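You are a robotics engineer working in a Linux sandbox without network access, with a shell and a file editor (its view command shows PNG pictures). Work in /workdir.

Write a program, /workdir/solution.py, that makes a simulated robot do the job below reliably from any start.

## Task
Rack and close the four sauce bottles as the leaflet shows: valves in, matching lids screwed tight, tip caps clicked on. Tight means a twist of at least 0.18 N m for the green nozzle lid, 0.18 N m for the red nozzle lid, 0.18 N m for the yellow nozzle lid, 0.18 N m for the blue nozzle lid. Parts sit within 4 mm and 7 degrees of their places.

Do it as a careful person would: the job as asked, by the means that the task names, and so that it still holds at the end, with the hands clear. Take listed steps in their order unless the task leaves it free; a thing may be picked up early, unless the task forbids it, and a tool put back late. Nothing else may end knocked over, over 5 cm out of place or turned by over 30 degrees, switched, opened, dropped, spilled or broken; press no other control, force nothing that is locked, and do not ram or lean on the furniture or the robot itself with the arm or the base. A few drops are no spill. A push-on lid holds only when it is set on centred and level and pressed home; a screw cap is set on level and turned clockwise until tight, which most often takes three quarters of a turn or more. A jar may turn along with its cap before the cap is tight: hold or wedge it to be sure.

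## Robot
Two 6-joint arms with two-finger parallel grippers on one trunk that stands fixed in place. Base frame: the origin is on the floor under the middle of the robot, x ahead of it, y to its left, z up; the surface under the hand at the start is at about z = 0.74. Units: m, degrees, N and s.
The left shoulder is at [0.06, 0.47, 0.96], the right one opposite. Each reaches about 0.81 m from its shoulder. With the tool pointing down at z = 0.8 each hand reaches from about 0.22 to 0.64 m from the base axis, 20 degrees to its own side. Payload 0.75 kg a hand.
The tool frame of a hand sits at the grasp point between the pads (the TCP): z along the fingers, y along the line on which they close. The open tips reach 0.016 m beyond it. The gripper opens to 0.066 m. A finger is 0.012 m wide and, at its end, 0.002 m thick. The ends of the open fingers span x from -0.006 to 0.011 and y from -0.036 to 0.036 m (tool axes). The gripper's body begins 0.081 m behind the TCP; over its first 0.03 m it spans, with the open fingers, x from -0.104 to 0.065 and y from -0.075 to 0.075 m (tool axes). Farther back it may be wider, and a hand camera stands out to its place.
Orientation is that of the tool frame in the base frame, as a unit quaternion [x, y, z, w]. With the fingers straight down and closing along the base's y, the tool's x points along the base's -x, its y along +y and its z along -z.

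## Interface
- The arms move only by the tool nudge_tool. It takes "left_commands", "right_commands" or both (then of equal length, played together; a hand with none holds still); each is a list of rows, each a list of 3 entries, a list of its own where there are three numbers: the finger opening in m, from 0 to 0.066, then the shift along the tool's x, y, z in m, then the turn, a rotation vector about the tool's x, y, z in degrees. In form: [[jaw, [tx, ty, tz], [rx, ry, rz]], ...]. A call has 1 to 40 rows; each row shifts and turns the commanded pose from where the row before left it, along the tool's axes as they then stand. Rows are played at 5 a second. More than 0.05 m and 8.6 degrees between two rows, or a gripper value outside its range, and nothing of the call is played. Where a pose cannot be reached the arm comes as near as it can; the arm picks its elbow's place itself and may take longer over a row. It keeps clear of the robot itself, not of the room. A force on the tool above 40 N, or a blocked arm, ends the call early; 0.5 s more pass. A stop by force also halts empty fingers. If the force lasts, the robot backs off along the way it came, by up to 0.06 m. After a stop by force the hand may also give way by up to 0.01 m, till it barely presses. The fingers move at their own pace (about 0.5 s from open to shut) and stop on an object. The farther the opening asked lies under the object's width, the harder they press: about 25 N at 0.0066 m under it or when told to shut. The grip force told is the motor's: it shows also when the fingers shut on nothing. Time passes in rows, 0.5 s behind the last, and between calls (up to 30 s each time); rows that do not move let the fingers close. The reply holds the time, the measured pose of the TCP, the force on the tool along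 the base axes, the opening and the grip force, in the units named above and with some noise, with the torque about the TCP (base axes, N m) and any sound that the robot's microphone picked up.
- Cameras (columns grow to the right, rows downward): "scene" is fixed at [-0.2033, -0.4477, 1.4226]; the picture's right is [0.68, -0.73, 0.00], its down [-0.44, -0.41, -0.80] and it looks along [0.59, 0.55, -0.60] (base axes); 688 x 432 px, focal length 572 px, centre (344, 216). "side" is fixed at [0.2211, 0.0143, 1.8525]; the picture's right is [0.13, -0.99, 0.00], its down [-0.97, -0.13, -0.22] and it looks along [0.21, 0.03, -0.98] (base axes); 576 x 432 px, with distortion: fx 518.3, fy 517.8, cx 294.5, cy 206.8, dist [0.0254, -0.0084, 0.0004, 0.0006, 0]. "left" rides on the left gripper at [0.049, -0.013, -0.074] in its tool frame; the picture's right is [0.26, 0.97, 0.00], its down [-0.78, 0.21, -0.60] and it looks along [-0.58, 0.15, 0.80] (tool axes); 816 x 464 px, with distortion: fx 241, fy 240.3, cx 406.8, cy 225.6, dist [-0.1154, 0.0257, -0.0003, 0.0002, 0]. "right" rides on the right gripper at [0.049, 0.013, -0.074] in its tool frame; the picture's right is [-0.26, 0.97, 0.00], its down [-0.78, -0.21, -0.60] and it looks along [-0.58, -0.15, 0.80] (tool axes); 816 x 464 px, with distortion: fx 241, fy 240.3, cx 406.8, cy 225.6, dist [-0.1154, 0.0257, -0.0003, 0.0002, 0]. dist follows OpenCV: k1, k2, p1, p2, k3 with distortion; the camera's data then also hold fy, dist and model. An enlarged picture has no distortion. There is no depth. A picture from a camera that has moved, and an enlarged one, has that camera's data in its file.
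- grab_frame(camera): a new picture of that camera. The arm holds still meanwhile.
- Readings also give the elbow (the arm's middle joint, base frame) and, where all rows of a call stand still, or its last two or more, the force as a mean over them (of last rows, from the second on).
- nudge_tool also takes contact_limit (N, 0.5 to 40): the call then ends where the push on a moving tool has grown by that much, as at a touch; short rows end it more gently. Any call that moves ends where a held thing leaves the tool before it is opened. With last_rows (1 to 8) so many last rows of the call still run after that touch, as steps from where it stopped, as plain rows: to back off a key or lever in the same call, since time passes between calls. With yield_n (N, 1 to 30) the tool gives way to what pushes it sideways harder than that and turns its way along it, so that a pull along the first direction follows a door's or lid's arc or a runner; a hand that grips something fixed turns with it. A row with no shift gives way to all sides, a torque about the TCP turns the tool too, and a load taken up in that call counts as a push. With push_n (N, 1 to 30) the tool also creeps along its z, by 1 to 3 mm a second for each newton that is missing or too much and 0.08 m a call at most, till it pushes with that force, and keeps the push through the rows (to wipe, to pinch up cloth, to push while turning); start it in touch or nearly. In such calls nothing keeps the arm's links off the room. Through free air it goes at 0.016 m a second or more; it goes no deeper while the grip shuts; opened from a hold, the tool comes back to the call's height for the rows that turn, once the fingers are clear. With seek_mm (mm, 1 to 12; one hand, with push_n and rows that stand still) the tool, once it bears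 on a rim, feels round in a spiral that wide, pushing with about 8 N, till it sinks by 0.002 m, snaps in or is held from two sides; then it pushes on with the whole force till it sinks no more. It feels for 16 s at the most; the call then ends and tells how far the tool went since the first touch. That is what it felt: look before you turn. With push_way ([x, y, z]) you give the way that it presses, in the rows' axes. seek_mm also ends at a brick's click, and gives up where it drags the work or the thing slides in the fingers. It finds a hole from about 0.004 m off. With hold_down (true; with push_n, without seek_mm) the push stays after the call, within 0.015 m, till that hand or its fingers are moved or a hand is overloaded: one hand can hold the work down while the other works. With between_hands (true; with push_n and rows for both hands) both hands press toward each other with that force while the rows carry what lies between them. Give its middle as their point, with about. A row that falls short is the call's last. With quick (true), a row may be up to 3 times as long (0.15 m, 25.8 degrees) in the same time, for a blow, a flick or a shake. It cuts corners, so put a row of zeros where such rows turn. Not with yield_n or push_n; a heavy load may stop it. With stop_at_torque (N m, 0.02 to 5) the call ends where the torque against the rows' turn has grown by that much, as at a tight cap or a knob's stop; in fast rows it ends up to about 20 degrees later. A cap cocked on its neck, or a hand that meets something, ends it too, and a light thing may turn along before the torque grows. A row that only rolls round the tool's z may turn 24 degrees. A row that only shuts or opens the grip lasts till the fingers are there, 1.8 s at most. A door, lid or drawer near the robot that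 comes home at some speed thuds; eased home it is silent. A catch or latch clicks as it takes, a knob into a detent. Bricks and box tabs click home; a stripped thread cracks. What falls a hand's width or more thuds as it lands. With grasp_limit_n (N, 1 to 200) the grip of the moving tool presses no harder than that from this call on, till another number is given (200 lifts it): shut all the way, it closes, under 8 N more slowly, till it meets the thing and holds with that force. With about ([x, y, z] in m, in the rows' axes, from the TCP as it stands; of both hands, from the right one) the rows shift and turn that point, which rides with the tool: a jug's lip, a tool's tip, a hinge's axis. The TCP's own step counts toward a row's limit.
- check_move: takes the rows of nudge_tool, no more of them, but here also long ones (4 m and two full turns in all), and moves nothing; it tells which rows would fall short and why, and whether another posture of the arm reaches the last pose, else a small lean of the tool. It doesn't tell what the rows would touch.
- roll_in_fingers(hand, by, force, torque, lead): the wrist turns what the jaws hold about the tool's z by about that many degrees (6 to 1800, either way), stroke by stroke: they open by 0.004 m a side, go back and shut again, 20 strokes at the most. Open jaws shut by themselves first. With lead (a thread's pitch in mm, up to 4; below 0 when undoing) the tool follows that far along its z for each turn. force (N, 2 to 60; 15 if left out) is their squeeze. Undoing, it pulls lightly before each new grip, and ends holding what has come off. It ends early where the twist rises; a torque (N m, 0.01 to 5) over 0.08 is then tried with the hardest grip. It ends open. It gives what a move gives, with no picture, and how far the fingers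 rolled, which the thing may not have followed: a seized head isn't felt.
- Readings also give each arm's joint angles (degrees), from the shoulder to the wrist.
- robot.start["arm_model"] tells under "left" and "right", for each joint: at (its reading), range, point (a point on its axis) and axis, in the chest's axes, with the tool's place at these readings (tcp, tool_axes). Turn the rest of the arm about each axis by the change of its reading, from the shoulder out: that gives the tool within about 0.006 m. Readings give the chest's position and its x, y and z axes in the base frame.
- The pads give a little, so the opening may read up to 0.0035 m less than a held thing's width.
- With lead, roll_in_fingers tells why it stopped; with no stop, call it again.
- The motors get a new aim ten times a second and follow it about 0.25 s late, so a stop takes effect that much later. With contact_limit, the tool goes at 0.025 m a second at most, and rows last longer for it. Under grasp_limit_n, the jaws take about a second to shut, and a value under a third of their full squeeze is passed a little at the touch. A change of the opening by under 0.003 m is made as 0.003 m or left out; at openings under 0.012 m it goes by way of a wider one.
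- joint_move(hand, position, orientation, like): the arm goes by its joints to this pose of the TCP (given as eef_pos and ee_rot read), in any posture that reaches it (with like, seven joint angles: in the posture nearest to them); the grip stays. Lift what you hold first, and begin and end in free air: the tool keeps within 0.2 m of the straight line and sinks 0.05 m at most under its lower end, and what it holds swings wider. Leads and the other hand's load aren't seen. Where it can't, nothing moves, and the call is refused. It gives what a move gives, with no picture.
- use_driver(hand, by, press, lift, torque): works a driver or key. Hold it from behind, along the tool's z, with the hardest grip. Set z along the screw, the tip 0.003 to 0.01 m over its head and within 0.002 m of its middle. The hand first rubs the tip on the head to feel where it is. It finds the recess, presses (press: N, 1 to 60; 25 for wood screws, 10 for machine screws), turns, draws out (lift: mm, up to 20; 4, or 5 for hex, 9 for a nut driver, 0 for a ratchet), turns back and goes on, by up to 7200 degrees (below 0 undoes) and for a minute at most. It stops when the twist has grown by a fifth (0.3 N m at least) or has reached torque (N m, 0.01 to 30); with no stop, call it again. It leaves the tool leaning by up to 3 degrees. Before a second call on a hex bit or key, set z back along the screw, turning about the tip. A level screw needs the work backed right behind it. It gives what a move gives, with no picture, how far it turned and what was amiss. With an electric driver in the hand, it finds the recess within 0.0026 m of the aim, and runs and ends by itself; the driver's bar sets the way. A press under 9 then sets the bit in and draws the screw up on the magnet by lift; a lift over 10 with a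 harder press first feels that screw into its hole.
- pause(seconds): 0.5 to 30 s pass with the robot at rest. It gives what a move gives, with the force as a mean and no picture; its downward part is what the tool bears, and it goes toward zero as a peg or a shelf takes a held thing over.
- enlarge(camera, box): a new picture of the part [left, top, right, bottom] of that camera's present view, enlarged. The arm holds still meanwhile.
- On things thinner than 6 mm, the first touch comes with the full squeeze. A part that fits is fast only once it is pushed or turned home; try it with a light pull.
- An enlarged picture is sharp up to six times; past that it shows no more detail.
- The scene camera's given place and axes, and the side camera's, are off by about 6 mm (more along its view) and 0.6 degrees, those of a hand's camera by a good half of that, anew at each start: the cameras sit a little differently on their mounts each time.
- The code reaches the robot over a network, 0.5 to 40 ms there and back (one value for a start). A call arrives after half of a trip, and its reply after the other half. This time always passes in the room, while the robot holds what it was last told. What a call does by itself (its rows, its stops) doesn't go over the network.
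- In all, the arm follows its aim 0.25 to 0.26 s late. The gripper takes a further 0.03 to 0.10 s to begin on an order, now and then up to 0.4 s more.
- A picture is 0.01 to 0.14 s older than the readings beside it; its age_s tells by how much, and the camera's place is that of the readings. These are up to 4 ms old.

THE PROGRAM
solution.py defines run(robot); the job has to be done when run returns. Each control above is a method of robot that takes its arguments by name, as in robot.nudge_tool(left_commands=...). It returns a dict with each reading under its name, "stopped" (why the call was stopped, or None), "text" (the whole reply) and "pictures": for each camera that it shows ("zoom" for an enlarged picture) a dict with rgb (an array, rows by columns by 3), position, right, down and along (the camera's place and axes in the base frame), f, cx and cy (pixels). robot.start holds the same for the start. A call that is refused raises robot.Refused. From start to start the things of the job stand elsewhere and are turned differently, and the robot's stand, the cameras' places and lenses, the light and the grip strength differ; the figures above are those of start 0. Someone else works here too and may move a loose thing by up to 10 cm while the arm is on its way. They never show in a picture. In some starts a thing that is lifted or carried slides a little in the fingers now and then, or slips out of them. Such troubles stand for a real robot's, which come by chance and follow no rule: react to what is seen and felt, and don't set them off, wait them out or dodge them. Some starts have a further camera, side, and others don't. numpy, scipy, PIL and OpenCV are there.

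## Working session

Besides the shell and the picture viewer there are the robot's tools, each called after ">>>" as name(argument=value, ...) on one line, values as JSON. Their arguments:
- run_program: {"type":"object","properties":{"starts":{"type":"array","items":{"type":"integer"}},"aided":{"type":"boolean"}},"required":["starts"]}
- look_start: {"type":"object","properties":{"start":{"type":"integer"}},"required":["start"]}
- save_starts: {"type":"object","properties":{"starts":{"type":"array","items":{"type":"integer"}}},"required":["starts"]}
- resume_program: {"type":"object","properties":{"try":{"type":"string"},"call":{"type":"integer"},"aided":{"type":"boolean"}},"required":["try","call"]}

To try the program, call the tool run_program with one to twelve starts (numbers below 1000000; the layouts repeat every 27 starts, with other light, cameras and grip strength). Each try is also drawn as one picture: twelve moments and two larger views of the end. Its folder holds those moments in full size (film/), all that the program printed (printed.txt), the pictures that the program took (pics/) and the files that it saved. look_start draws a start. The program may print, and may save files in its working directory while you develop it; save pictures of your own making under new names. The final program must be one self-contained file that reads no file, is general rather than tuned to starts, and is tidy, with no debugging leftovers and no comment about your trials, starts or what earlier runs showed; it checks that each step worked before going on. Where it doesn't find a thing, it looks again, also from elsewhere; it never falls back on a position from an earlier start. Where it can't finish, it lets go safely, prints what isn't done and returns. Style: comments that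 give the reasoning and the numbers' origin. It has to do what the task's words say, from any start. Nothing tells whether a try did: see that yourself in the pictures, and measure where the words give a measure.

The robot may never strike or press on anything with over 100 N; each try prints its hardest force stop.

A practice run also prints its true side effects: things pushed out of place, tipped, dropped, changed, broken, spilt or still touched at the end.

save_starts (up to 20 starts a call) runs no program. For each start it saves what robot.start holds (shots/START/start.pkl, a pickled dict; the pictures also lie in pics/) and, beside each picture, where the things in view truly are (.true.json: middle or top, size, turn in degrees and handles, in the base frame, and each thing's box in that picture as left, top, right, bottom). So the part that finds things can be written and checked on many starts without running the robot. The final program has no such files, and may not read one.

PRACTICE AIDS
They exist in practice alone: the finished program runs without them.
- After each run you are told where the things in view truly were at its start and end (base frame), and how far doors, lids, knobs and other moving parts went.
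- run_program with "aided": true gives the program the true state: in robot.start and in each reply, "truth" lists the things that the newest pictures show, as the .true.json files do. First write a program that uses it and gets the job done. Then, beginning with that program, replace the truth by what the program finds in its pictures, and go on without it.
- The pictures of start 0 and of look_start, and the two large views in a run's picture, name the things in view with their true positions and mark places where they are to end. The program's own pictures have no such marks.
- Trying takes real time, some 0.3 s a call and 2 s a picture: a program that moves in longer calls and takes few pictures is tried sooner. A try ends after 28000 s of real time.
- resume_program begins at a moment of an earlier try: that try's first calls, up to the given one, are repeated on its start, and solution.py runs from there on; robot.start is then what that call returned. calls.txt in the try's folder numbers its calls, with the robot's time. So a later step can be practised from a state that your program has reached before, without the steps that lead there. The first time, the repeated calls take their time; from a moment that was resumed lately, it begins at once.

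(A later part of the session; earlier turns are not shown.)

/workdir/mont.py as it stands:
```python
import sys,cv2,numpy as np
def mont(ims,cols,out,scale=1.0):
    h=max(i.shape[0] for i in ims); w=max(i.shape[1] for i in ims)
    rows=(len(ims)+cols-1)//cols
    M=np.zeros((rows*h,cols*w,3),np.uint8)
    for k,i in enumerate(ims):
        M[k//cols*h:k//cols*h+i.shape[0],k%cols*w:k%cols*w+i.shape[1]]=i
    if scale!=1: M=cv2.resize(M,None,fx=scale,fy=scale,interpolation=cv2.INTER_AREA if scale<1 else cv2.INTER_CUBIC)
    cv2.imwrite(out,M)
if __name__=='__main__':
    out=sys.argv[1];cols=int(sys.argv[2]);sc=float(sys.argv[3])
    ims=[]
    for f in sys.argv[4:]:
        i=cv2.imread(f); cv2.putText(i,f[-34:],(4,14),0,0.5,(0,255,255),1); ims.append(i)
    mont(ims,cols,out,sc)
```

View /tmp/leaf.png

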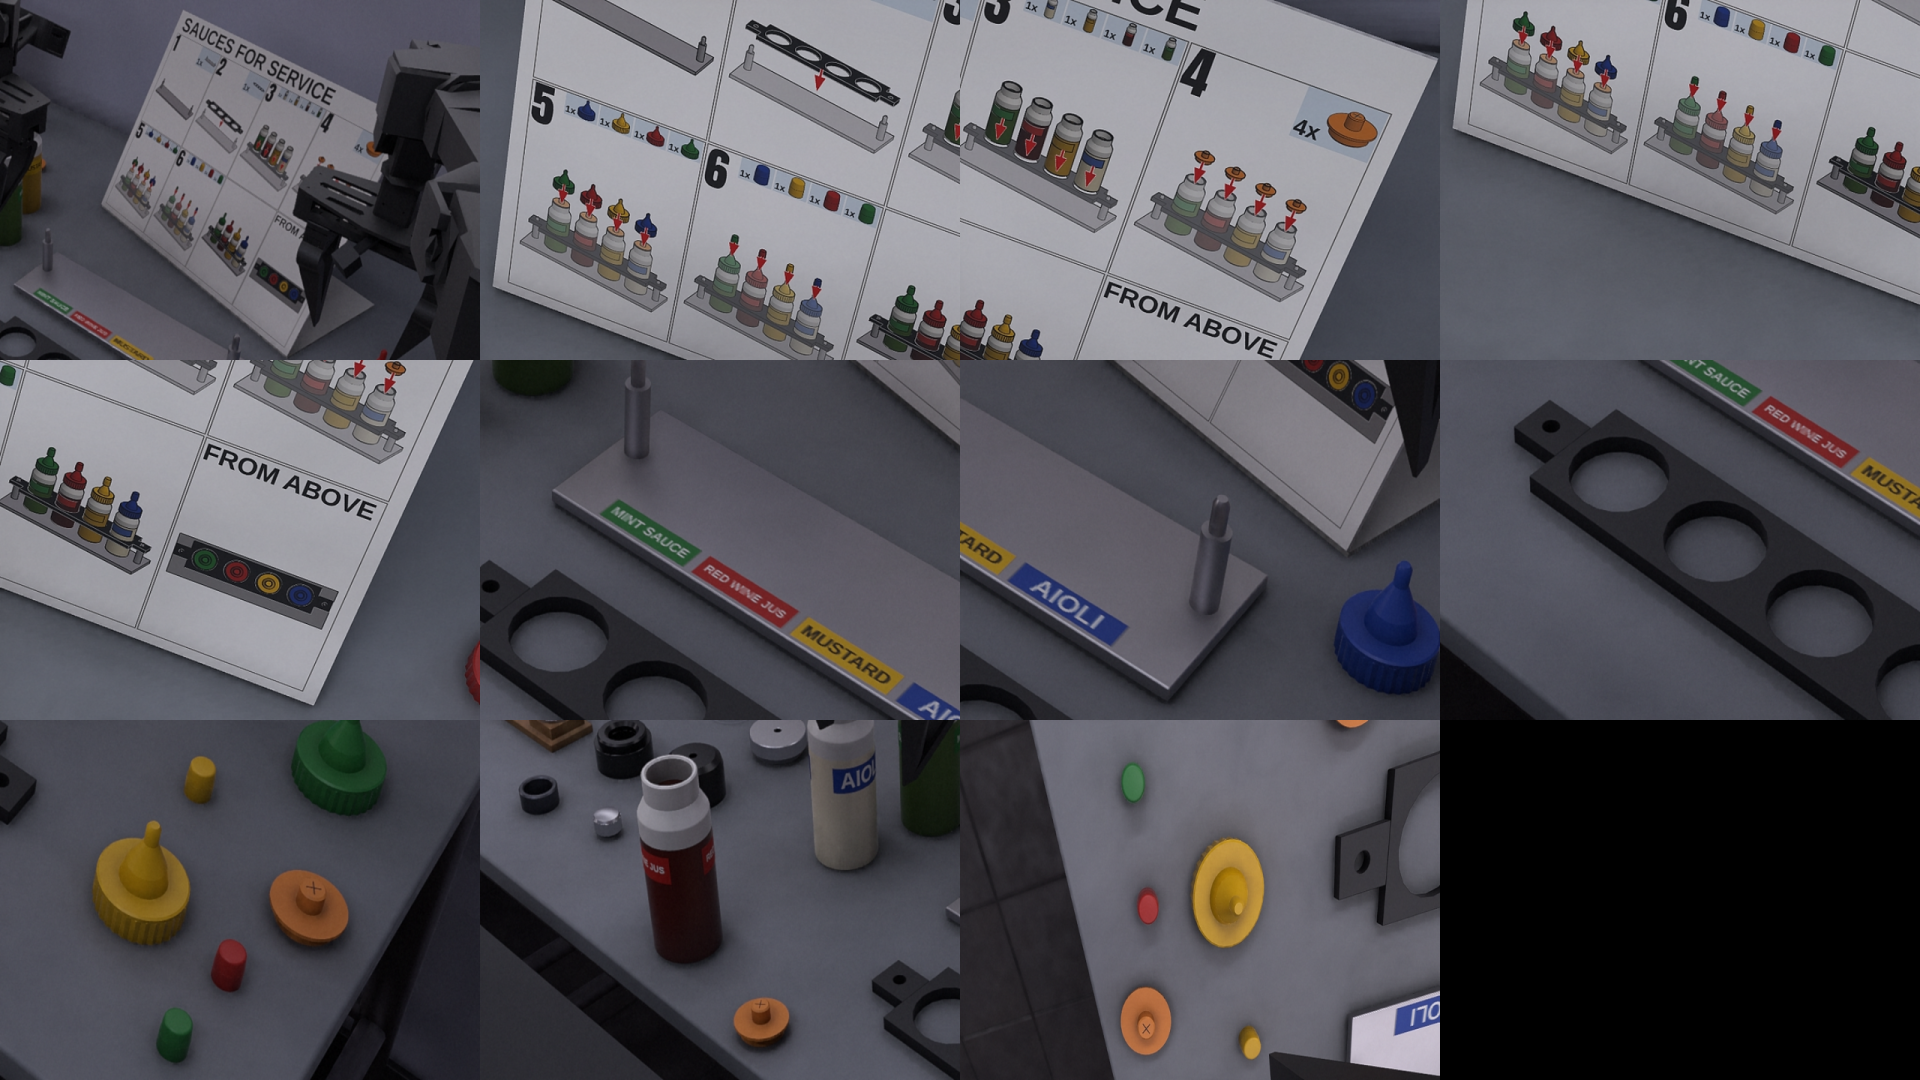

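>>> run_program(starts=[1026,1029,1032,1038,1042,1048])

```text
start 1026: the program ran to its end; ended at 1719 s after 965 calls; force stops 0; side effects: none; picture: runs/048_start1026/film.png
truly, at the start (base frame, m): black bottle plate middle [0.417, 0.021, 0.745], turned -90.0 degrees; mint sauce bottle middle [0.587, 0.31, 0.807], turned -117.0 degrees; drip valve middle [0.318, 0.231, 0.751], turned -141.0 degrees; red wine jus bottle middle [0.341, 0.347, 0.807], turned 67.0 degrees; drip valve middle [0.77, 0.408, 0.751], turned 109.0 degrees; mustard bottle middle [0.673, 0.344, 0.807], turned 174.0 degrees; drip valve middle [0.338, -0.148, 0.751], turned -113.0 degrees; aioli bottle middle [0.505, 0.334, 0.807], turned 2.0 degrees; drip valve middle [0.463, -0.312, 0.751], turned 29.0 degrees; green nozzle lid middle [0.562, -0.286, 0.767], turned -78.0 degrees; green tip cap middle [0.348, -0.292, 0.75], turned 124.0 degrees; red nozzle lid middle [0.69, -0.274, 0.767], turned 0.0 degrees; red tip cap middle [0.402, -0.295, 0.75], turned -111.0 degrees; yellow nozzle lid middle [0.409, -0.238, 0.767], turned -99.0 degrees; yellow tip cap middle [0.497, -0.229, 0.75], turned -113.0 degrees; blue nozzle lid middle [0.607, -0.211, 0.767], turned -100.0 degrees
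truly, at the end (base frame, m): black bottle plate middle [0.562, 0.034, 0.797], turned -90.0 degrees; mint sauce bottle middle [0.562, 0.143, 0.817], turned 106.0 degrees; drip valve middle [0.564, 0.071, 0.886], turned -33.0 degrees; red wine jus bottle middle [0.563, 0.072, 0.817], turned -168.0 degrees; drip valve middle [0.562, 0.143, 0.886], turned -108.0 degrees; mustard bottle middle [0.563, -0.001, 0.817], turned -110.0 degrees; drip valve middle [0.564, -0.002, 0.886], turned 90.0 degrees; aioli bottle middle [0.562, -0.075, 0.817], turned 77.0 degrees; drip valve middle [0.563, -0.075, 0.886], turned 46.0 degrees; green nozzle lid middle [0.562, 0.143, 0.897], turned -13.0 degrees; green tip cap middle [0.562, 0.143, 0.924], turned 155.0 degrees; red nozzle lid middle [0.563, 0.072, 0.897], turned 29.0 degrees; red tip cap middle [0.563, 0.072, 0.924], turned 168.0 degrees; yellow nozzle lid middle [0.563, -0.001, 0.897], turned -50.0 degrees; yellow tip cap middle [0.563, -0.001, 0.924], turned -53.0 degrees; blue nozzle lid middle [0.562, -0.075, 0.897], turned 156.0 degrees
a move was stopped: stopped in row 4 (right hand): the held thing left the tool; the commanded pose is now the measured one
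All four bottles are racked and closed.

start 1029: the program ran to its end; ended at 1559 s after 993 calls; force stops 0; side effects: none; picture: runs/048_start1029/film.png
truly, at the start (base frame, m): black bottle plate middle [0.341, -0.063, 0.745], turned -89.0 degrees; mint sauce bottle middle [0.636, 0.3, 0.807], turned -156.0 degrees; drip valve middle [0.489, 0.179, 0.751], turned 51.0 degrees; red wine jus bottle middle [0.387, 0.271, 0.807], turned -91.0 degrees; drip valve middle [0.229, 0.282, 0.751], turned 139.0 degrees; mustard bottle middle [0.36, 0.164, 0.807], turned 5.0 degrees; drip valve middle [0.37, -0.388, 0.751], turned -69.0 degrees; aioli bottle middle [0.243, 0.126, 0.807], turned -46.0 degrees; drip valve middle [0.236, -0.319, 0.751], turned 78.0 degrees; green nozzle lid middle [0.413, -0.317, 0.767], turned 4.0 degrees; green tip cap middle [0.249, -0.091, 0.75], turned -13.0 degrees; red nozzle lid middle [0.484, -0.41, 0.767], turned 85.0 degrees; red tip cap middle [0.33, -0.274, 0.75], turned 102.0 degrees; yellow nozzle lid middle [0.247, -0.392, 0.767], turned -5.0 degrees; yellow tip cap middle [0.314, -0.355, 0.75], turned -171.0 degrees; blue nozzle lid middle [0.524, -0.32, 0.767], turned -92.0 degrees
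truly, at the end (base frame, m): black bottle plate middle [0.462, -0.066, 0.797], turned -90.0 degrees; mint sauce bottle middle [0.463, 0.042, 0.817], turned -19.0 degrees; drip valve middle [0.463, -0.028, 0.886], turned -95.0 degrees; red wine jus bottle middle [0.463, -0.028, 0.817], turned 130.0 degrees; mustard bottle middle [0.462, -0.103, 0.817], turned -155.0 degrees; drip valve middle [0.462, -0.103, 0.886], turned 141.0 degrees; aioli bottle middle [0.462, -0.174, 0.817], turned 6.0 degrees; drip valve middle [0.462, -0.173, 0.886], turned -144.0 degrees; green nozzle lid middle [0.463, 0.042, 0.897], turned 103.0 degrees; green tip cap middle [0.463, 0.042, 0.924], turned 76.0 degrees; red nozzle lid middle [0.463, -0.028, 0.897], turned -4.0 degrees; red tip cap middle [0.463, -0.028, 0.924], turned -8.0 degrees; yellow nozzle lid middle [0.462, -0.103, 0.897], turned 45.0 degrees; yellow tip cap middle [0.462, -0.103, 0.924], turned -30.0 degrees; blue nozzle lid middle [0.462, -0.174, 0.897], turned 160.0 degrees; blue tip cap middle [0.462, -0.174, 0.924], turned -83.0 degrees
the blue lid is seen [0.0004 0.001  0.005 ] m off its seat
All four bottles are racked and closed.

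start 1032: the program ran to its end; ended at 1495 s after 907 calls; force stops 0; side effects: none; picture: runs/048_start1032/film.png
truly, at the start (base frame, m): black bottle plate middle [0.323, 0.029, 0.745], turned -87.0 degrees; mint sauce bottle middle [0.577, 0.355, 0.807], turned 177.0 degrees; drip valve middle [0.313, 0.382, 0.751], turned -154.0 degrees; red wine jus bottle middle [0.242, 0.266, 0.807], turned 13.0 degrees; drip valve middle [0.231, 0.1, 0.751], turned -56.0 degrees; mustard bottle middle [0.457, 0.299, 0.807], turned 65.0 degrees; drip valve middle [0.409, -0.267, 0.751], turned -113.0 degrees; aioli bottle middle [0.224, 0.36, 0.807], turned 175.0 degrees; drip valve middle [0.243, -0.303, 0.751], turned -52.0 degrees; green nozzle lid middle [0.428, -0.195, 0.767], turned 1.0 degrees; green tip cap middle [0.555, -0.106, 0.75], turned -52.0 degrees; red nozzle lid middle [0.674, -0.23, 0.767], turned -155.0 degrees; red tip cap middle [0.302, -0.216, 0.75], turned 75.0 degrees; yellow nozzle lid middle [0.337, -0.277, 0.767], turned -99.0 degrees; yellow tip cap middle [0.246, -0.018, 0.75], turned -2.0 degrees; blue nozzle lid middle [0.507, -0.235, 0.767], turned -102.0 degrees
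truly, at the end (base frame, m): black bottle plate middle [0.462, 0.035, 0.797], turned -90.0 degrees; mint sauce bottle middle [0.461, 0.143, 0.817], turned -65.0 degrees; drip valve middle [0.461, 0.143, 0.886], turned -164.0 degrees; red wine jus bottle middle [0.463, 0.071, 0.817], turned 85.0 degrees; drip valve middle [0.463, 0.071, 0.886], turned 9.0 degrees; mustard bottle middle [0.462, -0.001, 0.817], turned 164.0 degrees; drip valve middle [0.462, 0.0, 0.886], turned -171.0 degrees; aioli bottle middle [0.462, -0.074, 0.817], turned 135.0 degrees; drip valve middle [0.462, -0.075, 0.886], turned -68.0 degrees; green nozzle lid middle [0.461, 0.143, 0.897], turned 18.0 degrees; green tip cap middle [0.461, 0.143, 0.924], turned -143.0 degrees; red nozzle lid middle [0.463, 0.071, 0.897], turned -165.0 degrees; red tip cap middle [0.463, 0.071, 0.924], turned 165.0 degrees; yellow nozzle lid middle [0.462, -0.001, 0.897], turned -38.0 degrees; yellow tip cap middle [0.462, -0.001, 0.924], turned 89.0 degrees; blue nozzle lid middle [0.462, -0.074, 0.897], turned 109.0 degrees
a move was stopped: stopped in row 5 (left hand): the held thing left the tool; the commanded pose is now the measured one
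no longer where it was: valve
All four bottles are racked and closed.

start 1038: the program ran to its end; ended at 1801 s after 1026 calls; force stops 0; side effects: none; picture: runs/048_start1038/film.png
truly, at the start (base frame, m): black bottle plate middle [0.447, 0.043, 0.745], turned -91.0 degrees; mint sauce bottle middle [0.644, 0.518, 0.807], turned 47.0 degrees; drip valve middle [0.484, 0.351, 0.751], turned -71.0 degrees; red wine jus bottle middle [0.56, 0.355, 0.807], turned -88.0 degrees; drip valve middle [0.405, 0.32, 0.751], turned 15.0 degrees; mustard bottle middle [0.342, 0.212, 0.807], turned 4.0 degrees; drip valve middle [0.365, -0.203, 0.751], turned 152.0 degrees; aioli bottle middle [0.447, 0.46, 0.807], turned -167.0 degrees; drip valve middle [0.331, -0.297, 0.751], turned 109.0 degrees; green nozzle lid middle [0.561, -0.249, 0.767], turned -112.0 degrees; green tip cap middle [0.365, -0.05, 0.75], turned 115.0 degrees; red nozzle lid middle [0.468, -0.242, 0.767], turned -158.0 degrees; red tip cap middle [0.322, 0.396, 0.75], turned 16.0 degrees; yellow nozzle lid middle [0.718, -0.209, 0.767], turned -40.0 degrees; yellow tip cap middle [0.366, 0.093, 0.75], turned 173.0 degrees; blue nozzle lid middle [0.606, -0.166, 0.767], turned 19.0 degrees
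truly, at the end (base frame, m): black bottle plate middle [0.562, 0.084, 0.797], turned -90.0 degrees; mint sauce bottle middle [0.561, 0.193, 0.817], turned -162.0 degrees; red wine jus bottle middle [0.562, 0.121, 0.817], turned 17.0 degrees; drip valve middle [0.564, 0.048, 0.886], turned 81.0 degrees; mustard bottle middle [0.563, 0.047, 0.817], turned -126.0 degrees; drip valve middle [0.561, 0.194, 0.886], turned -82.0 degrees; aioli bottle middle [0.562, -0.024, 0.817], turned -140.0 degrees; drip valve middle [0.561, -0.024, 0.886], turned -168.0 degrees; green nozzle lid middle [0.561, 0.193, 0.897], turned -88.0 degrees; green tip cap middle [0.561, 0.193, 0.924], turned 145.0 degrees; red nozzle lid middle [0.562, 0.121, 0.897], turned -92.0 degrees; red tip cap middle [0.562, 0.121, 0.924], turned 86.0 degrees; yellow nozzle lid middle [0.563, 0.047, 0.897], turned -11.0 degrees; yellow tip cap middle [0.563, 0.047, 0.924], turned 93.0 degrees; blue nozzle lid middle [0.562, -0.024, 0.897], turned -23.0 degrees; blue tip cap middle [0.562, -0.024, 0.924], turned 5.0 degrees
the fingers shut to 0.0 m on the yellow lid's cone
All four bottles are racked and closed.

start 1042: the program ran to its end; ended at 1893 s after 1054 calls; force stops 0; side effects: none; picture: runs/048_start1042/film.png
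truly, at the start (base frame, m): black bottle plate middle [0.492, -0.018, 0.745], turned -92.0 degrees; mint sauce bottle middle [0.401, 0.358, 0.807], turned -59.0 degrees; drip valve middle [0.481, 0.274, 0.751], turned 95.0 degrees; red wine jus bottle middle [0.395, 0.092, 0.807], turned -137.0 degrees; drip valve middle [0.669, 0.339, 0.751], turned -54.0 degrees; mustard bottle middle [0.687, 0.212, 0.807], turned -100.0 degrees; drip valve middle [0.709, -0.29, 0.751], turned -150.0 degrees; aioli bottle middle [0.558, 0.33, 0.807], turned 58.0 degrees; drip valve middle [0.429, -0.357, 0.751], turned 18.0 degrees; green nozzle lid middle [0.524, -0.306, 0.767], turned -79.0 degrees; green tip cap middle [0.538, -0.24, 0.75], turned -60.0 degrees; red nozzle lid middle [0.604, -0.323, 0.767], turned -94.0 degrees; red tip cap middle [0.42, -0.09, 0.75], turned -125.0 degrees; yellow nozzle lid middle [0.39, -0.274, 0.767], turned 27.0 degrees; yellow tip cap middle [0.714, -0.346, 0.75], turned 128.0 degrees; blue nozzle lid middle [0.608, -0.253, 0.767], turned -87.0 degrees
truly, at the end (base frame, m): black bottle plate middle [0.612, -0.016, 0.797], turned -90.0 degrees; mint sauce bottle middle [0.613, 0.093, 0.817], turned -35.0 degrees; drip valve middle [0.614, 0.02, 0.886], turned 120.0 degrees; red wine jus bottle middle [0.614, 0.021, 0.817], turned -44.0 degrees; drip valve middle [0.613, 0.093, 0.886], turned -30.0 degrees; mustard bottle middle [0.611, -0.052, 0.817], turned 37.0 degrees; drip valve middle [0.612, -0.052, 0.886], turned -11.0 degrees; aioli bottle middle [0.612, -0.125, 0.817], turned 169.0 degrees; drip valve middle [0.611, -0.124, 0.886], turned 24.0 degrees; green nozzle lid middle [0.613, 0.093, 0.897], turned -34.0 degrees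; green tip cap middle [0.613, 0.093, 0.924], turned -71.0 degrees; red nozzle lid middle [0.614, 0.021, 0.897], turned -149.0 degrees; red tip cap middle [0.614, 0.021, 0.924], turned -165.0 degrees; yellow nozzle lid middle [0.611, -0.052, 0.897], turned -52.0 degrees; yellow tip cap middle [0.611, -0.052, 0.924], turned 87.0 degrees; blue nozzle lid middle [0.612, -0.125, 0.897], turned -146.0 degrees
no longer where it was: blue lid
All four bottles are racked and closed.

start 1048: the program ran to its end; ended at 1466 s after 916 calls; force stops 0; side effects: none; picture: runs/048_start1048/film.png
truly, at the start (base frame, m): black bottle plate middle [0.342, 0.087, 0.745], turned -88.0 degrees; mint sauce bottle middle [0.657, 0.408, 0.807], turned 66.0 degrees; drip valve middle [0.207, 0.296, 0.751], turned 113.0 degrees; red wine jus bottle middle [0.422, 0.329, 0.807], turned 65.0 degrees; drip valve middle [0.272, 0.473, 0.751], turned 12.0 degrees; mustard bottle middle [0.362, 0.44, 0.807], turned -79.0 degrees; drip valve middle [0.267, -0.278, 0.751], turned -121.0 degrees; aioli bottle middle [0.255, 0.384, 0.807], turned 139.0 degrees; drip valve middle [0.248, -0.184, 0.751], turned -179.0 degrees; green nozzle lid middle [0.451, -0.165, 0.767], turned -59.0 degrees; green tip cap middle [0.2, -0.219, 0.75], turned -53.0 degrees; red nozzle lid middle [0.474, -0.245, 0.767], turned -2.0 degrees; red tip cap middle [0.215, 0.132, 0.75], turned 101.0 degrees; yellow nozzle lid middle [0.341, -0.194, 0.767], turned -166.0 degrees; yellow tip cap middle [0.27, -0.082, 0.75], turned -156.0 degrees; blue nozzle lid middle [0.653, -0.2, 0.767], turned 45.0 degrees
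truly, at the end (base frame, m): black bottle plate middle [0.463, 0.085, 0.797], turned -90.0 degrees; mint sauce bottle middle [0.463, 0.193, 0.817], turned -154.0 degrees; drip valve middle [0.463, 0.194, 0.886], turned -156.0 degrees; red wine jus bottle middle [0.463, 0.122, 0.817], turned -123.0 degrees; drip valve middle [0.463, -0.022, 0.886], turned 177.0 degrees; mustard bottle middle [0.465, 0.048, 0.817], turned 81.0 degrees; drip valve middle [0.465, 0.048, 0.886], turned 94.0 degrees; aioli bottle middle [0.463, -0.023, 0.817], turned -124.0 degrees; drip valve middle [0.462, 0.121, 0.886], turned -54.0 degrees; green nozzle lid middle [0.463, 0.193, 0.897], turned -30.0 degrees; green tip cap middle [0.463, 0.193, 0.924], turned 83.0 degrees; red nozzle lid middle [0.463, 0.122, 0.897], turned -87.0 degrees; red tip cap middle [0.463, 0.122, 0.924], turned -101.0 degrees; yellow nozzle lid middle [0.465, 0.048, 0.897], turned 24.0 degrees; yellow tip cap middle [0.465, 0.048, 0.924], turned -96.0 degrees; blue nozzle lid middle [0.463, -0.023, 0.897], turned 85.0 degrees
All four bottles are racked and closed.
```

```bash
cd /workdir
for s in 1026 1029 1032 1038 1042 1048; do echo == $s; cat runs/048_start$s/printed.txt; ls runs/048_start$s | tr '\n' ' '; ls runs/048_start$s/pics | wc -l; done; python -c "
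import cv2
from mont import mont
ims=[cv2.imread(f'runs/048_start{s}/film.png')[600:,:640] for s in (1026,1029,1032,1038,1042,1048)]
mont(ims,3,'/tmp/end.png',1.0)
"
```

```text
== 1026
a move was stopped: stopped in row 4 (right hand): the held thing left the tool; the commanded pose is now the measured one
All four bottles are racked and closed.
calls.txt film film.png pics printed.txt solution.py 468
== 1029
the blue lid is seen [0.0004 0.001  0.005 ] m off its seat
All four bottles are racked and closed.
calls.txt film film.png pics printed.txt solution.py 494
== 1032
a move was stopped: stopped in row 5 (left hand): the held thing left the tool; the commanded pose is now the measured one
no longer where it was: valve
All four bottles are racked and closed.
calls.txt film film.png pics printed.txt solution.py 454
== 1038
the fingers shut to 0.0 m on the yellow lid's cone
All four bottles are racked and closed.
calls.txt film film.png pics printed.txt solution.py 488
== 1042
no longer where it was: blue lid
All four bottles are racked and closed.
calls.txt film film.png pics printed.txt solution.py 498
== 1048
All four bottles are racked and closed.
calls.txt film film.png pics printed.txt solution.py 460
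```

View /tmp/end.png

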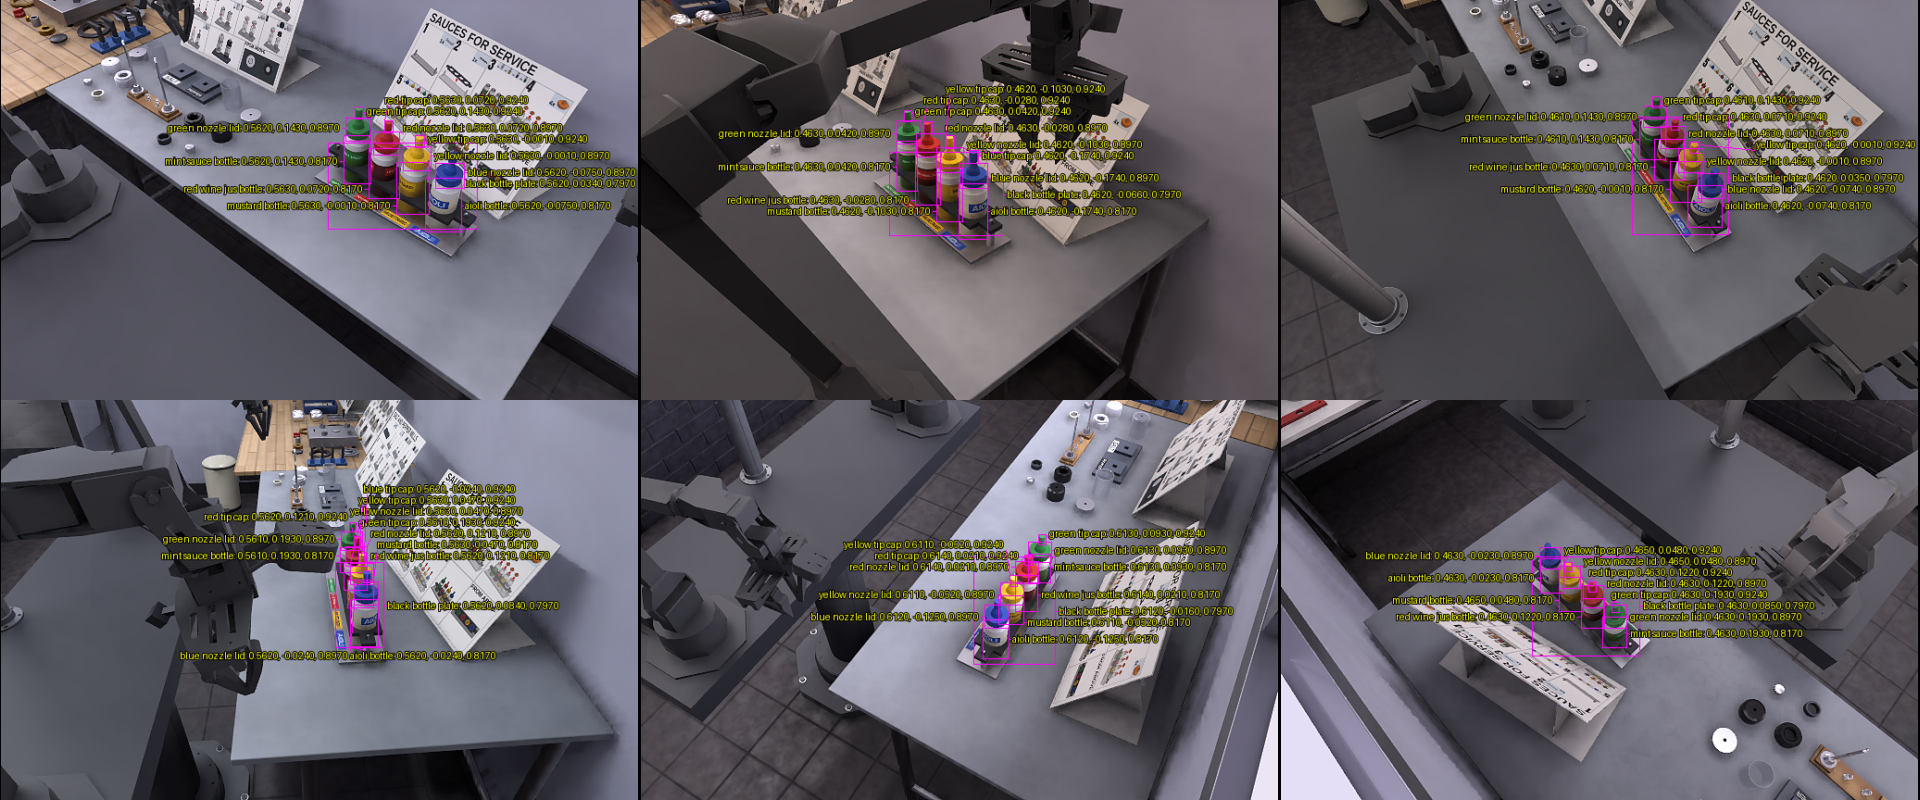

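```bash
cd /workdir && head -5 runs/048_start1038/calls.txt | cut -c1-300; grep -n "off its seat\|fingers shut to" src/*.py; sed -n 1,400p src/i_job.py
```

```text
1 0.8 s joint_move
2 1.6 s joint_move
3 5.2 s nudge_tool
4 7.9 s nudge_tool
5 8.0 s grab_frame
src/i_job.py:50:            raise Trouble(f"the fingers shut to {arm.width} m on the {part.name}")
src/i_job.py:461:            raise Trouble(f"the {part.name} is seen {off.round(4)} m off its seat")
src/i_job.py:520:            raise Trouble(f"the fingers shut to {arm.width} m on the {lid.name}'s cone")


# ------------------------------------------------------------- handling parts

def holding(arm, frame):
    """The tool's pose with the held part at that pose."""
    return frame @ inv(arm.in_hand)


def foot(arm):
    return carry(arm.tool, arm.in_hand[:3, 3])


def holds(arm):
    """Whether the fingers are still held apart; the thinnest piece of any part is 8 mm wide."""
    return arm.width > 4 * MM


class Handler(Planner):
    """Takes round parts, sets them down, and stands them up when they have toppled."""

    def look_held(self, arm):
        """Find how the part sits in the fingers. They centre it between them, but it may slide or swivel."""
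        part = arm.held
        # The fingers hide much of a small part, and its shadow on them has edges of its own.
        for reach, swivel, seen in ((3 * MM, 2, SEEN), (12 * MM, 10, 0.3)):
            if not holds(arm):
                raise Trouble(f"the {part.name} is not in the fingers")
            fit = self.look(arm, part, reach, np.r_[reach, 1 * MM, reach, np.radians([0.8, swivel, 0.005])])
            if fit.share > seen:
                arm.in_hand = inv(arm.tool) @ fit.frame
                return
        raise Trouble(f"the {part.name} is not seen in the fingers")

    def grasp(self, part, move):
        """Come down on a part and shut the fingers on it; gives the tool's pose in the part's frame."""
        arm = move.arm
        if not part.angle % 180:
            part.frame = level(*part.place, yaw_of(move.take))
        grip, lift = inv(part.frame) @ move.take, headroom(part, carry(move.take, PAD)[2])
        self.park(self.other(arm))
        arm.jaw = jaw_for(move.width)
        self.travel(arm, raised(move.take, lift))
        self.locate(arm, part, 6 * MM, self.glance(arm))
        arm.move(raised(part.frame @ grip, lift - 0.005), part.frame @ grip, step=0.015)
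        self.locate(arm, part, 3 * MM)
        arm.settle(part.frame @ grip, PAD, 1 * MM, 1 * MM)
        arm.grip(0.0, still=2)
        if abs(arm.width - move.width) > 5 * MM:
            raise Trouble(f"the fingers shut to {arm.width} m on the {part.name}")
        return grip

    def fetch(self, part, move):
        """Take a part and lift it; gives the pose in which the move is to leave it."""
        arm = move.arm
        goal = move.put @ inv(self.grasp(part, move)) @ part.bodies[0][1]
        part.lay(part.placed()[0][1])
        arm.held, arm.source, arm.load = part, part.frame, HANDLING[part.kind].weight
        arm.in_hand = inv(arm.tool) @ part.frame
        arm.in_hand[1, 3] -= carry(arm.in_hand, UP * HANDLING[part.kind].waist)[1]
        self.rise(arm, 0.02)
        self.look_held(arm)
        return goal

    def lower(self, arm, goal, **options):
        """Lower the held part to a pose in which it is borne; aim 2 mm deeper, so that it does touch."""
        play({arm: arm.aims(spaced([arm.tool, holding(arm, raised(goal, -2 * MM))], 0.012))}, **options)

    def unload(self, arm):
        """From here on the part is borne by what it stands on, though the fingers are still shut."""
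        arm.held.frame, arm.held, arm.load = levelled(arm.tool @ arm.in_hand), None, 0.0

    def withdraw(self, arm, lift=0.02):
        arm.jaw = arm.jaw or jaw_for(arm.width)
        play({arm: arm.aims([arm.tool])}, still=2)
        self.rise(arm, lift)

    def relocate(self, part, move):
        """Carry an upright part to another place on the table, and see that it stands there."""
        arm, goal = move.arm, self.fetch(part, move)
        self.travel(arm, holding(arm, raised(goal, 0.02)))
        self.glance(arm)
        self.look_held(arm)
        self.lower(arm, goal)
        self.unload(arm)
        self.withdraw(arm)
        self.locate(arm, part, 4 * MM)

    def make_room(self, room_without, places):
        away = self.in_the_way(room_without, places)
        while away:
            part = away.pop(0)
            self.relocate(part, self.aside(part, room_without, away))

    def clear_behind(self):
        """Bring forward the parts behind the rack while a hand can still reach over it."""
        for part in self.loose():
            if part.round and not part.angle and self.behind(part.place):
                with contextlib.suppress(NoWay):
                    if self.access(part) < LEAST:
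                        self.make_room(functools.partial(self.access, part), [part.place])
                    move = self.aside(part, lambda but: AMPLE, [])
                    self.relocate(part, move)

    def examine(self, part, place, rests, slack=LEEWAY):
        """See from near by whether a lost part is about that place, upright or at one of the rests, and how.
        It takes two sides: from one alone, a cap that stands has the outline of one that lies."""
        def rate(guesses, reach):
            view = arm.zoom(around(np.vstack([guess.corners() for guess in guesses]), reach + 1 * MM))
            return {guess: match(view, guess, self.bodies(), reach, place[2], slack) for guess in guesses}

        scores = {}
        for move in itertools.islice(self.viewpoints(part, place), 4):
            arm = move.arm
            self.park(self.other(arm))
            arm.jaw = OPEN
            with contextlib.suppress(NoWay):
                self.travel(arm, move.take)
                if not scores:
                    rough = rate([part.at(level(*place, yaw), angle) for angle in (0, *rests) for yaw in np.radians(
                        np.arange(0, 360, 15 if angle % 180 else 360))], 0.015 + part.shape.height / 3)
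                    ranked = sorted(rough, key=rough.get, reverse=True)
                    scores = {guess: [] for angle in (0, *rests)
                              for guess in [g for g in ranked if g.angle == angle][:4]}
                for guess, score in rate(scores, 3 * MM).items():
                    scores[guess].append(score)
                best = max(scores, key=lambda guess: np.mean(scores[guess]))
                if np.mean(scores[best]) < MATCH:
                    # Begin anew from the next side.
                    scores = {}
                elif len(scores[best]) == 2:
                    break
        if scores:
            part.lay(best.frame, best.angle)
            self.things.append(part)
        return part in self.things

    def stand_up(self, part):
        """Turn a toppled part upright again."""
        for _ in range(5):
            if self.fallen_grips(part)[1].max() < ENOUGH - 2 * MM:
                self.make_room(lambda but: self.fallen_grips(part, but)[1].max(), [part.place])
            move = self.righting(part)
            arm, goal = move.arm, self.fetch(part, move)
            self.rise(arm, 0.02)
            self.travel(arm, holding(arm, raised(goal, 0.04)))
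            self.look_held(arm)
            self.lower(arm, goal)
            self.unload(arm)
            self.lose(part)
            self.withdraw(arm, part.shape.height + 0.01)
            place = np.r_[carry(goal, UP * part.shape.height / 4)[:2], TABLE]
            if not self.examine(part, place, HANDLING[part.kind].rests):
                raise Trouble(f"the {part.name} is not seen where it was set down")
            if not part.angle:
                return
        raise Trouble(f"the {part.name} does not stay upright")

    def let_go(self, arm, put_back):
        """Set down what the arm holds, where it came from or else right below; open, and go up clear of everything."""
        arm.anchor()
        part = arm.held
        if part and holds(arm) and put_back:
            self.rise(arm)
            self.travel(arm, holding(arm, raised(arm.source, 0.03)))
            with contextlib.suppress(Trouble):
                self.look_held(arm)
            self.lower(arm, arm.source)
        elif part and holds(arm):
            # Anything may be below, so feel for it; with a limit above what friction alone can read.
            self.bodies()
            with contextlib.suppress(Trouble):
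                self.lower(arm, raised(part.frame, TABLE - part.corners()[:, 2].min()), contact_limit=25)
            arm.anchor()
        if part:
            self.unload(arm)
            self.lose(part)
        self.withdraw(arm, max(0.02, 0.95 - arm.tool[2, 3]))

    def recover(self):
        """Bring both arms home with empty hands, and remember the tilts at which things went wrong."""
        for arm in self.arms:
            if not arm.held and apart(arm.tool, self.home(arm))[0] < 0.03:
                continue
            arm.dislike += 3 * MM * np.exp(-((TILTS - tilt_of(arm.tool)) / 10) ** 2)
            for put_back in (True, True, False):
                try:
                    self.let_go(arm, put_back)
                    self.park(arm)
                    break
                except Trouble as trouble:
                    print(trouble)


# -------------------------------------------------------------------- the job

# The middle slots come first, while the outer ones still leave the hands room.
ORDER = ("red", "yellow", "green", "blue")
# Where a part is offered to its seat: where that is seen, twice, and then around it.
OFFERS = [np.zeros(3)] * 2 + [1.6 * MM * np.array([np.cos(a), np.sin(a), 0])
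                              for a in np.radians([0, 180, 60, 240, 120, 300])]
# Pressed down, a bottle resists a twist with about 0.009 N m for each N: 12 N keep it still while
# its lid runs down the thread, and with 26 N it only turns along at about 0.23 N m.
LIGHT_PRESS, HARD_PRESS = 12.0, 26.0
# The twist in N m that the task asks of each lid.
TWIST = 0.18


def ramp(arm, goal, first, last):
    """Aims that change a downward push by 3 N a row; a sudden one would overshoot."""
    pushes = np.linspace(first, last, int(abs(last - first) / 3) + 2)[1:]
    return arm.aims([goal] * len(pushes), -np.outer(pushes, UP))


def plate_end(arm, frame):
    return carry(frame, list(itertools.product((-0.036, 0.036), (0.1 * arm.side, 0.18 * arm.side), (0, 0.01))))


class Job(Handler):
    """The steps of the leaflet, each with its check."""

    def part(self, kind, colour):
        return next(part for part in self.parts if (part.kind, part.colour) == (kind, colour))

    def carrier(self, kind, colour):
        """The thing that takes a part, and the seat in that thing's frame."""
        seat = np.array([0, SLOTS[COLOURS.index(colour)] * (kind == "bottle"), HANDLING[kind].seat])
        return self.plate if kind == "bottle" else self.part("lid" if kind == "cap" else "bottle", colour), seat

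    def seated(self, kind, colour):
        """The part of that kind that has been set on at that colour's slot, or None."""
        return next((part for part in self.parts if part.kind == kind and part.on is self.carrier(kind, colour)[0]
                     and part.colour in (colour, "orange")), None)

    def is_done(self, kind, colour):
        part = self.plate if kind == "plate" else self.seated(kind, colour)
        return part is not None and part.on is not None and (part.fast or kind not in ("lid", "cap"))

    # Parts that have got lost.

    def seek_on_seat(self, part):
        """A part that was last known right over a seat of its own may well be on it."""
        for colour in COLOURS:
            carrier, seat = self.carrier(part.kind, colour)
            place = carry(carrier.frame, seat)
            if (part.colour in (colour, "orange") and carrier.on and not self.seated(part.kind, colour)
                    and np.linalg.norm((part.place - place)[:2]) < 0.025 and self.examine(part, place, [], 0.01)):
                if np.linalg.norm((part.place - place)[:2]) < 5 * MM and part.place[2] < place[2] + 4 * MM:
                    part.on = carrier
                return

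    def seek_in(self, chart, tried):
        """Look for the lost parts in a chart's views. The patches of their colours
        are examined, unless they have been tried, since they may have toppled."""
        if self.plate in self.lost() and evidence(chart.views, self.plate.at(self.plate_seat()), self.bodies()) > 0.45:
            self.join_plate()
        self.detect(chart, "plate")
        self.detect(chart, "bottle")
        for part in [part for part in self.lost() if part.round]:
            radius = part.shape.radius
            votes = chart.discs([part.colour], radius, self.bodies(), 0.7 * radius, 0)[part.colour]
            patches = [peak for peak in chart.peaks(votes, 5, radius + 0.02) if peak[0] > 0.2]
            for _, place in sorted(patches, key=lambda peak: np.linalg.norm(peak[1] - part.place) - peak[0])[:3]:
                if part in self.lost() and all(np.linalg.norm(place - old) > 0.015 for old in tried[part]):
                    tried[part].append(place)
                    on_base = BASE.covers(carry(inv(self.rack.frame), [place])[:, :2], 0)[0]
                    self.examine(part, place + UP * BASE.height * on_base, HANDLING[part.kind].rests)

    def seek(self, kind):
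        """Look for each part that has got lost, and once more when the turn of its kind has come:
        first with the arm on whose side it was, then with the other, then from elsewhere."""
        before = {part: part.place.copy() for part in self.lost() if self.sought[part] <= (part.kind == kind)}
        for part in before:
            if part.round:
                self.seek_on_seat(part)
        side = sum(place[1] - self.rack.place[1] for place in before.values())
        views, tried = [], collections.defaultdict(list)
        arms = sorted(self.arms, key=lambda arm: -arm.side * side)
        for lookouts, arm in itertools.product((LOOKOUTS, OVERHEADS), arms):
            if before.keys() & self.lost():
                views += self.look_around(arm, lookouts)
                self.seek_in(self.chart(views), tried)
        # One that could not be examined may still be plain from afar as a part that stands.
        for small in KINDS[2:] if views else ():
            self.detect(self.chart(views), small)
        self.trusted.update({part: old for part, old in before.items() if np.linalg.norm(part.place - old) < 0.01})
        self.sought = collections.Counter({part: self.sought[part] + (part in before) for part in self.lost()})

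    # The plate. Its two holes fit their pins to 0.75 mm, so each hand guides its own end.

    def carry_plate(self, *frames):
        arms = [arm for arm in self.arms if arm.held]
        ends = [arm.tool @ arm.in_hand for arm in arms]
        way = spaced([between(ends[0], ends[-1], 0.5), *frames], 0.02, 3)
        play({arm: arm.aims([holding(arm, frame) for frame in way]) for arm in arms})

    def look_at_end(self, arm, frame, reach, degrees):
        """The plate's pose as this arm sees its own end."""
        spread = spread_of(self.plate, reach, 3 * MM, degrees)
        fit = self.look(arm, self.plate, reach, spread, plate_end(arm, frame), frame=frame)
        if fit.share < SEEN:
            self.lose(self.plate)
            raise Trouble("the plate is not seen where it was")
        return fit.frame

    def release_plate(self):
        for arm in self.arms:
            arm.held, arm.load, arm.jaw = None, 0.0, jaw_for(TAB)
        play({arm: arm.aims([arm.tool]) for arm in self.arms}, still=2)
        play({arm: arm.aims(spaced([arm.tool, raised(arm.tool, 0.03)], 0.02)) for arm in self.arms})

    def take_plate(self):
        ends = carry(self.plate.frame, np.outer(POSTS, [0, 1, 0]))
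        if self.plate_grips()[0] < ENOUGH - 2 * MM:
            self.make_room(lambda but: self.plate_grips(but)[0], [self.plate.place, self.rack.place, *ends])
        room, grips = self.plate_grips()
        if room < LEAST:
            raise Trouble("the hands have no room at the plate")
        for arm in self.arms:
            arm.jaw = jaw_for(TAB)
            self.travel(arm, raised(self.plate.frame @ grips[arm], 0.03))
            self.glance(arm)
        seen = {arm: self.look_at_end(arm, self.plate.frame, 6 * MM, 0.6) for arm in self.arms}
        play({arm: arm.aims(spaced([arm.tool, raised(seen[arm] @ grips[arm], 0.018), seen[arm] @ grips[arm]], 0.012))
              for arm in self.arms})
        for arm in self.arms:
            arm.settle(seen[arm] @ grips[arm], PAD, 1 * MM)
        for arm in self.arms:
            arm.jaw = 0.0
        play({arm: [] for arm in self.arms}, still=2)
        for arm in self.arms:
            arm.held, arm.in_hand, arm.source, arm.load = self.plate, inv(arm.tool) @ seen[arm], self.plate.frame, 0.6

    def hang_plate(self, before, seat):
        """See both holes and both pins, and lower the one onto the other; tells whether both went on."""
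        self.carry_plate(before)
        holes, pins = {}, {}
        for arm in self.arms:
            if not holds(arm):
                raise Trouble(f"the plate is not in the {arm.hand} hand")
            arm.in_hand = inv(arm.tool) @ self.look_at_end(arm, arm.tool @ arm.in_hand, 4 * MM, 2)
            post = self.rack.placed()[1 + self.arms.index(arm)][1]
            fit = self.look(arm, self.rack, 4 * MM, spread_of(self.rack, 4 * MM, 3 * MM, 0.4),
                            carry(post, POST.corners * [3, 2, 1.1]))
            if fit.share < SEEN:
                raise Trouble("the rack's posts are not seen where they were")
            holes[arm] = carry(arm.in_hand, (0, arm.side * POSTS[0], 0))
            pins[arm] = carry(fit.frame @ inv(self.rack.frame) @ seat, (0, arm.side * POSTS[0], 0))

        def bring(height):
            aims = {}
            for arm in self.arms:
                goal = holding(arm, seat)
                goal[:3, 3] += pins[arm] + UP * height - carry(goal, holes[arm])
                aims[arm] = arm.aims(spaced([arm.tool, goal], 0.01))
            play(aims)
            return max(carry(arm.tool, holes[arm])[2] - pins[arm][2] for arm in self.arms)

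        # The pins stand 18.5 mm over the posts.
        for height in (0.026, 0.022, 0.022):
            bring(height)
        if bring(0.011) < 0.015 and bring(-0.003) < 0.003:
            return True
        bring(0.026)
        return False

    def mount_plate(self):
        if self.plate in self.lost():
            raise Trouble("the plate is not to be seen")
        self.clear_behind()
        self.take_plate()
        origin, (lifted, before, _, seat) = self.plate.frame, self.plate_way()
        try:
            self.carry_plate(lifted)
            if not any(self.hang_plate(before, seat) for _ in range(4)):
                raise Trouble("the plate does not go onto the pins")
        except Trouble:
            for arm in self.arms:
                arm.anchor()
                arm.held = arm.held if holds(arm) else None
            if any(arm.held for arm in self.arms):
                self.bodies()
                self.carry_plate(raised(self.plate.frame, max(0, lifted[2, 3] - self.plate.place[2])), lifted, origin)
            self.release_plate()
            self.lose(self.plate)
            raise
        self.release_plate()
        for arm in self.arms:
            off = plate_end(arm, self.look_at_end(arm, seat, 4 * MM, 1)) - plate_end(arm, seat)
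            if np.linalg.norm(off.mean(0)) > 7 * MM:
                self.lose(self.plate)
                raise Trouble("the plate does not lie on its posts")
        self.join_plate()

    def join_plate(self):
        """On its posts the plate is one body with the rack, and is placed by whichever of the two is in sight."""
        seat = self.plate_seat()
        self.plate.frame, self.plate.on = seat, self.rack
        self.plate.bodies = BODIES["plate"] + [(shape, inv(seat) @ at) for shape, at in self.rack.placed()]
        self.things = [thing for thing in self.things if thing not in (self.rack, self.plate)] + [self.plate]
```

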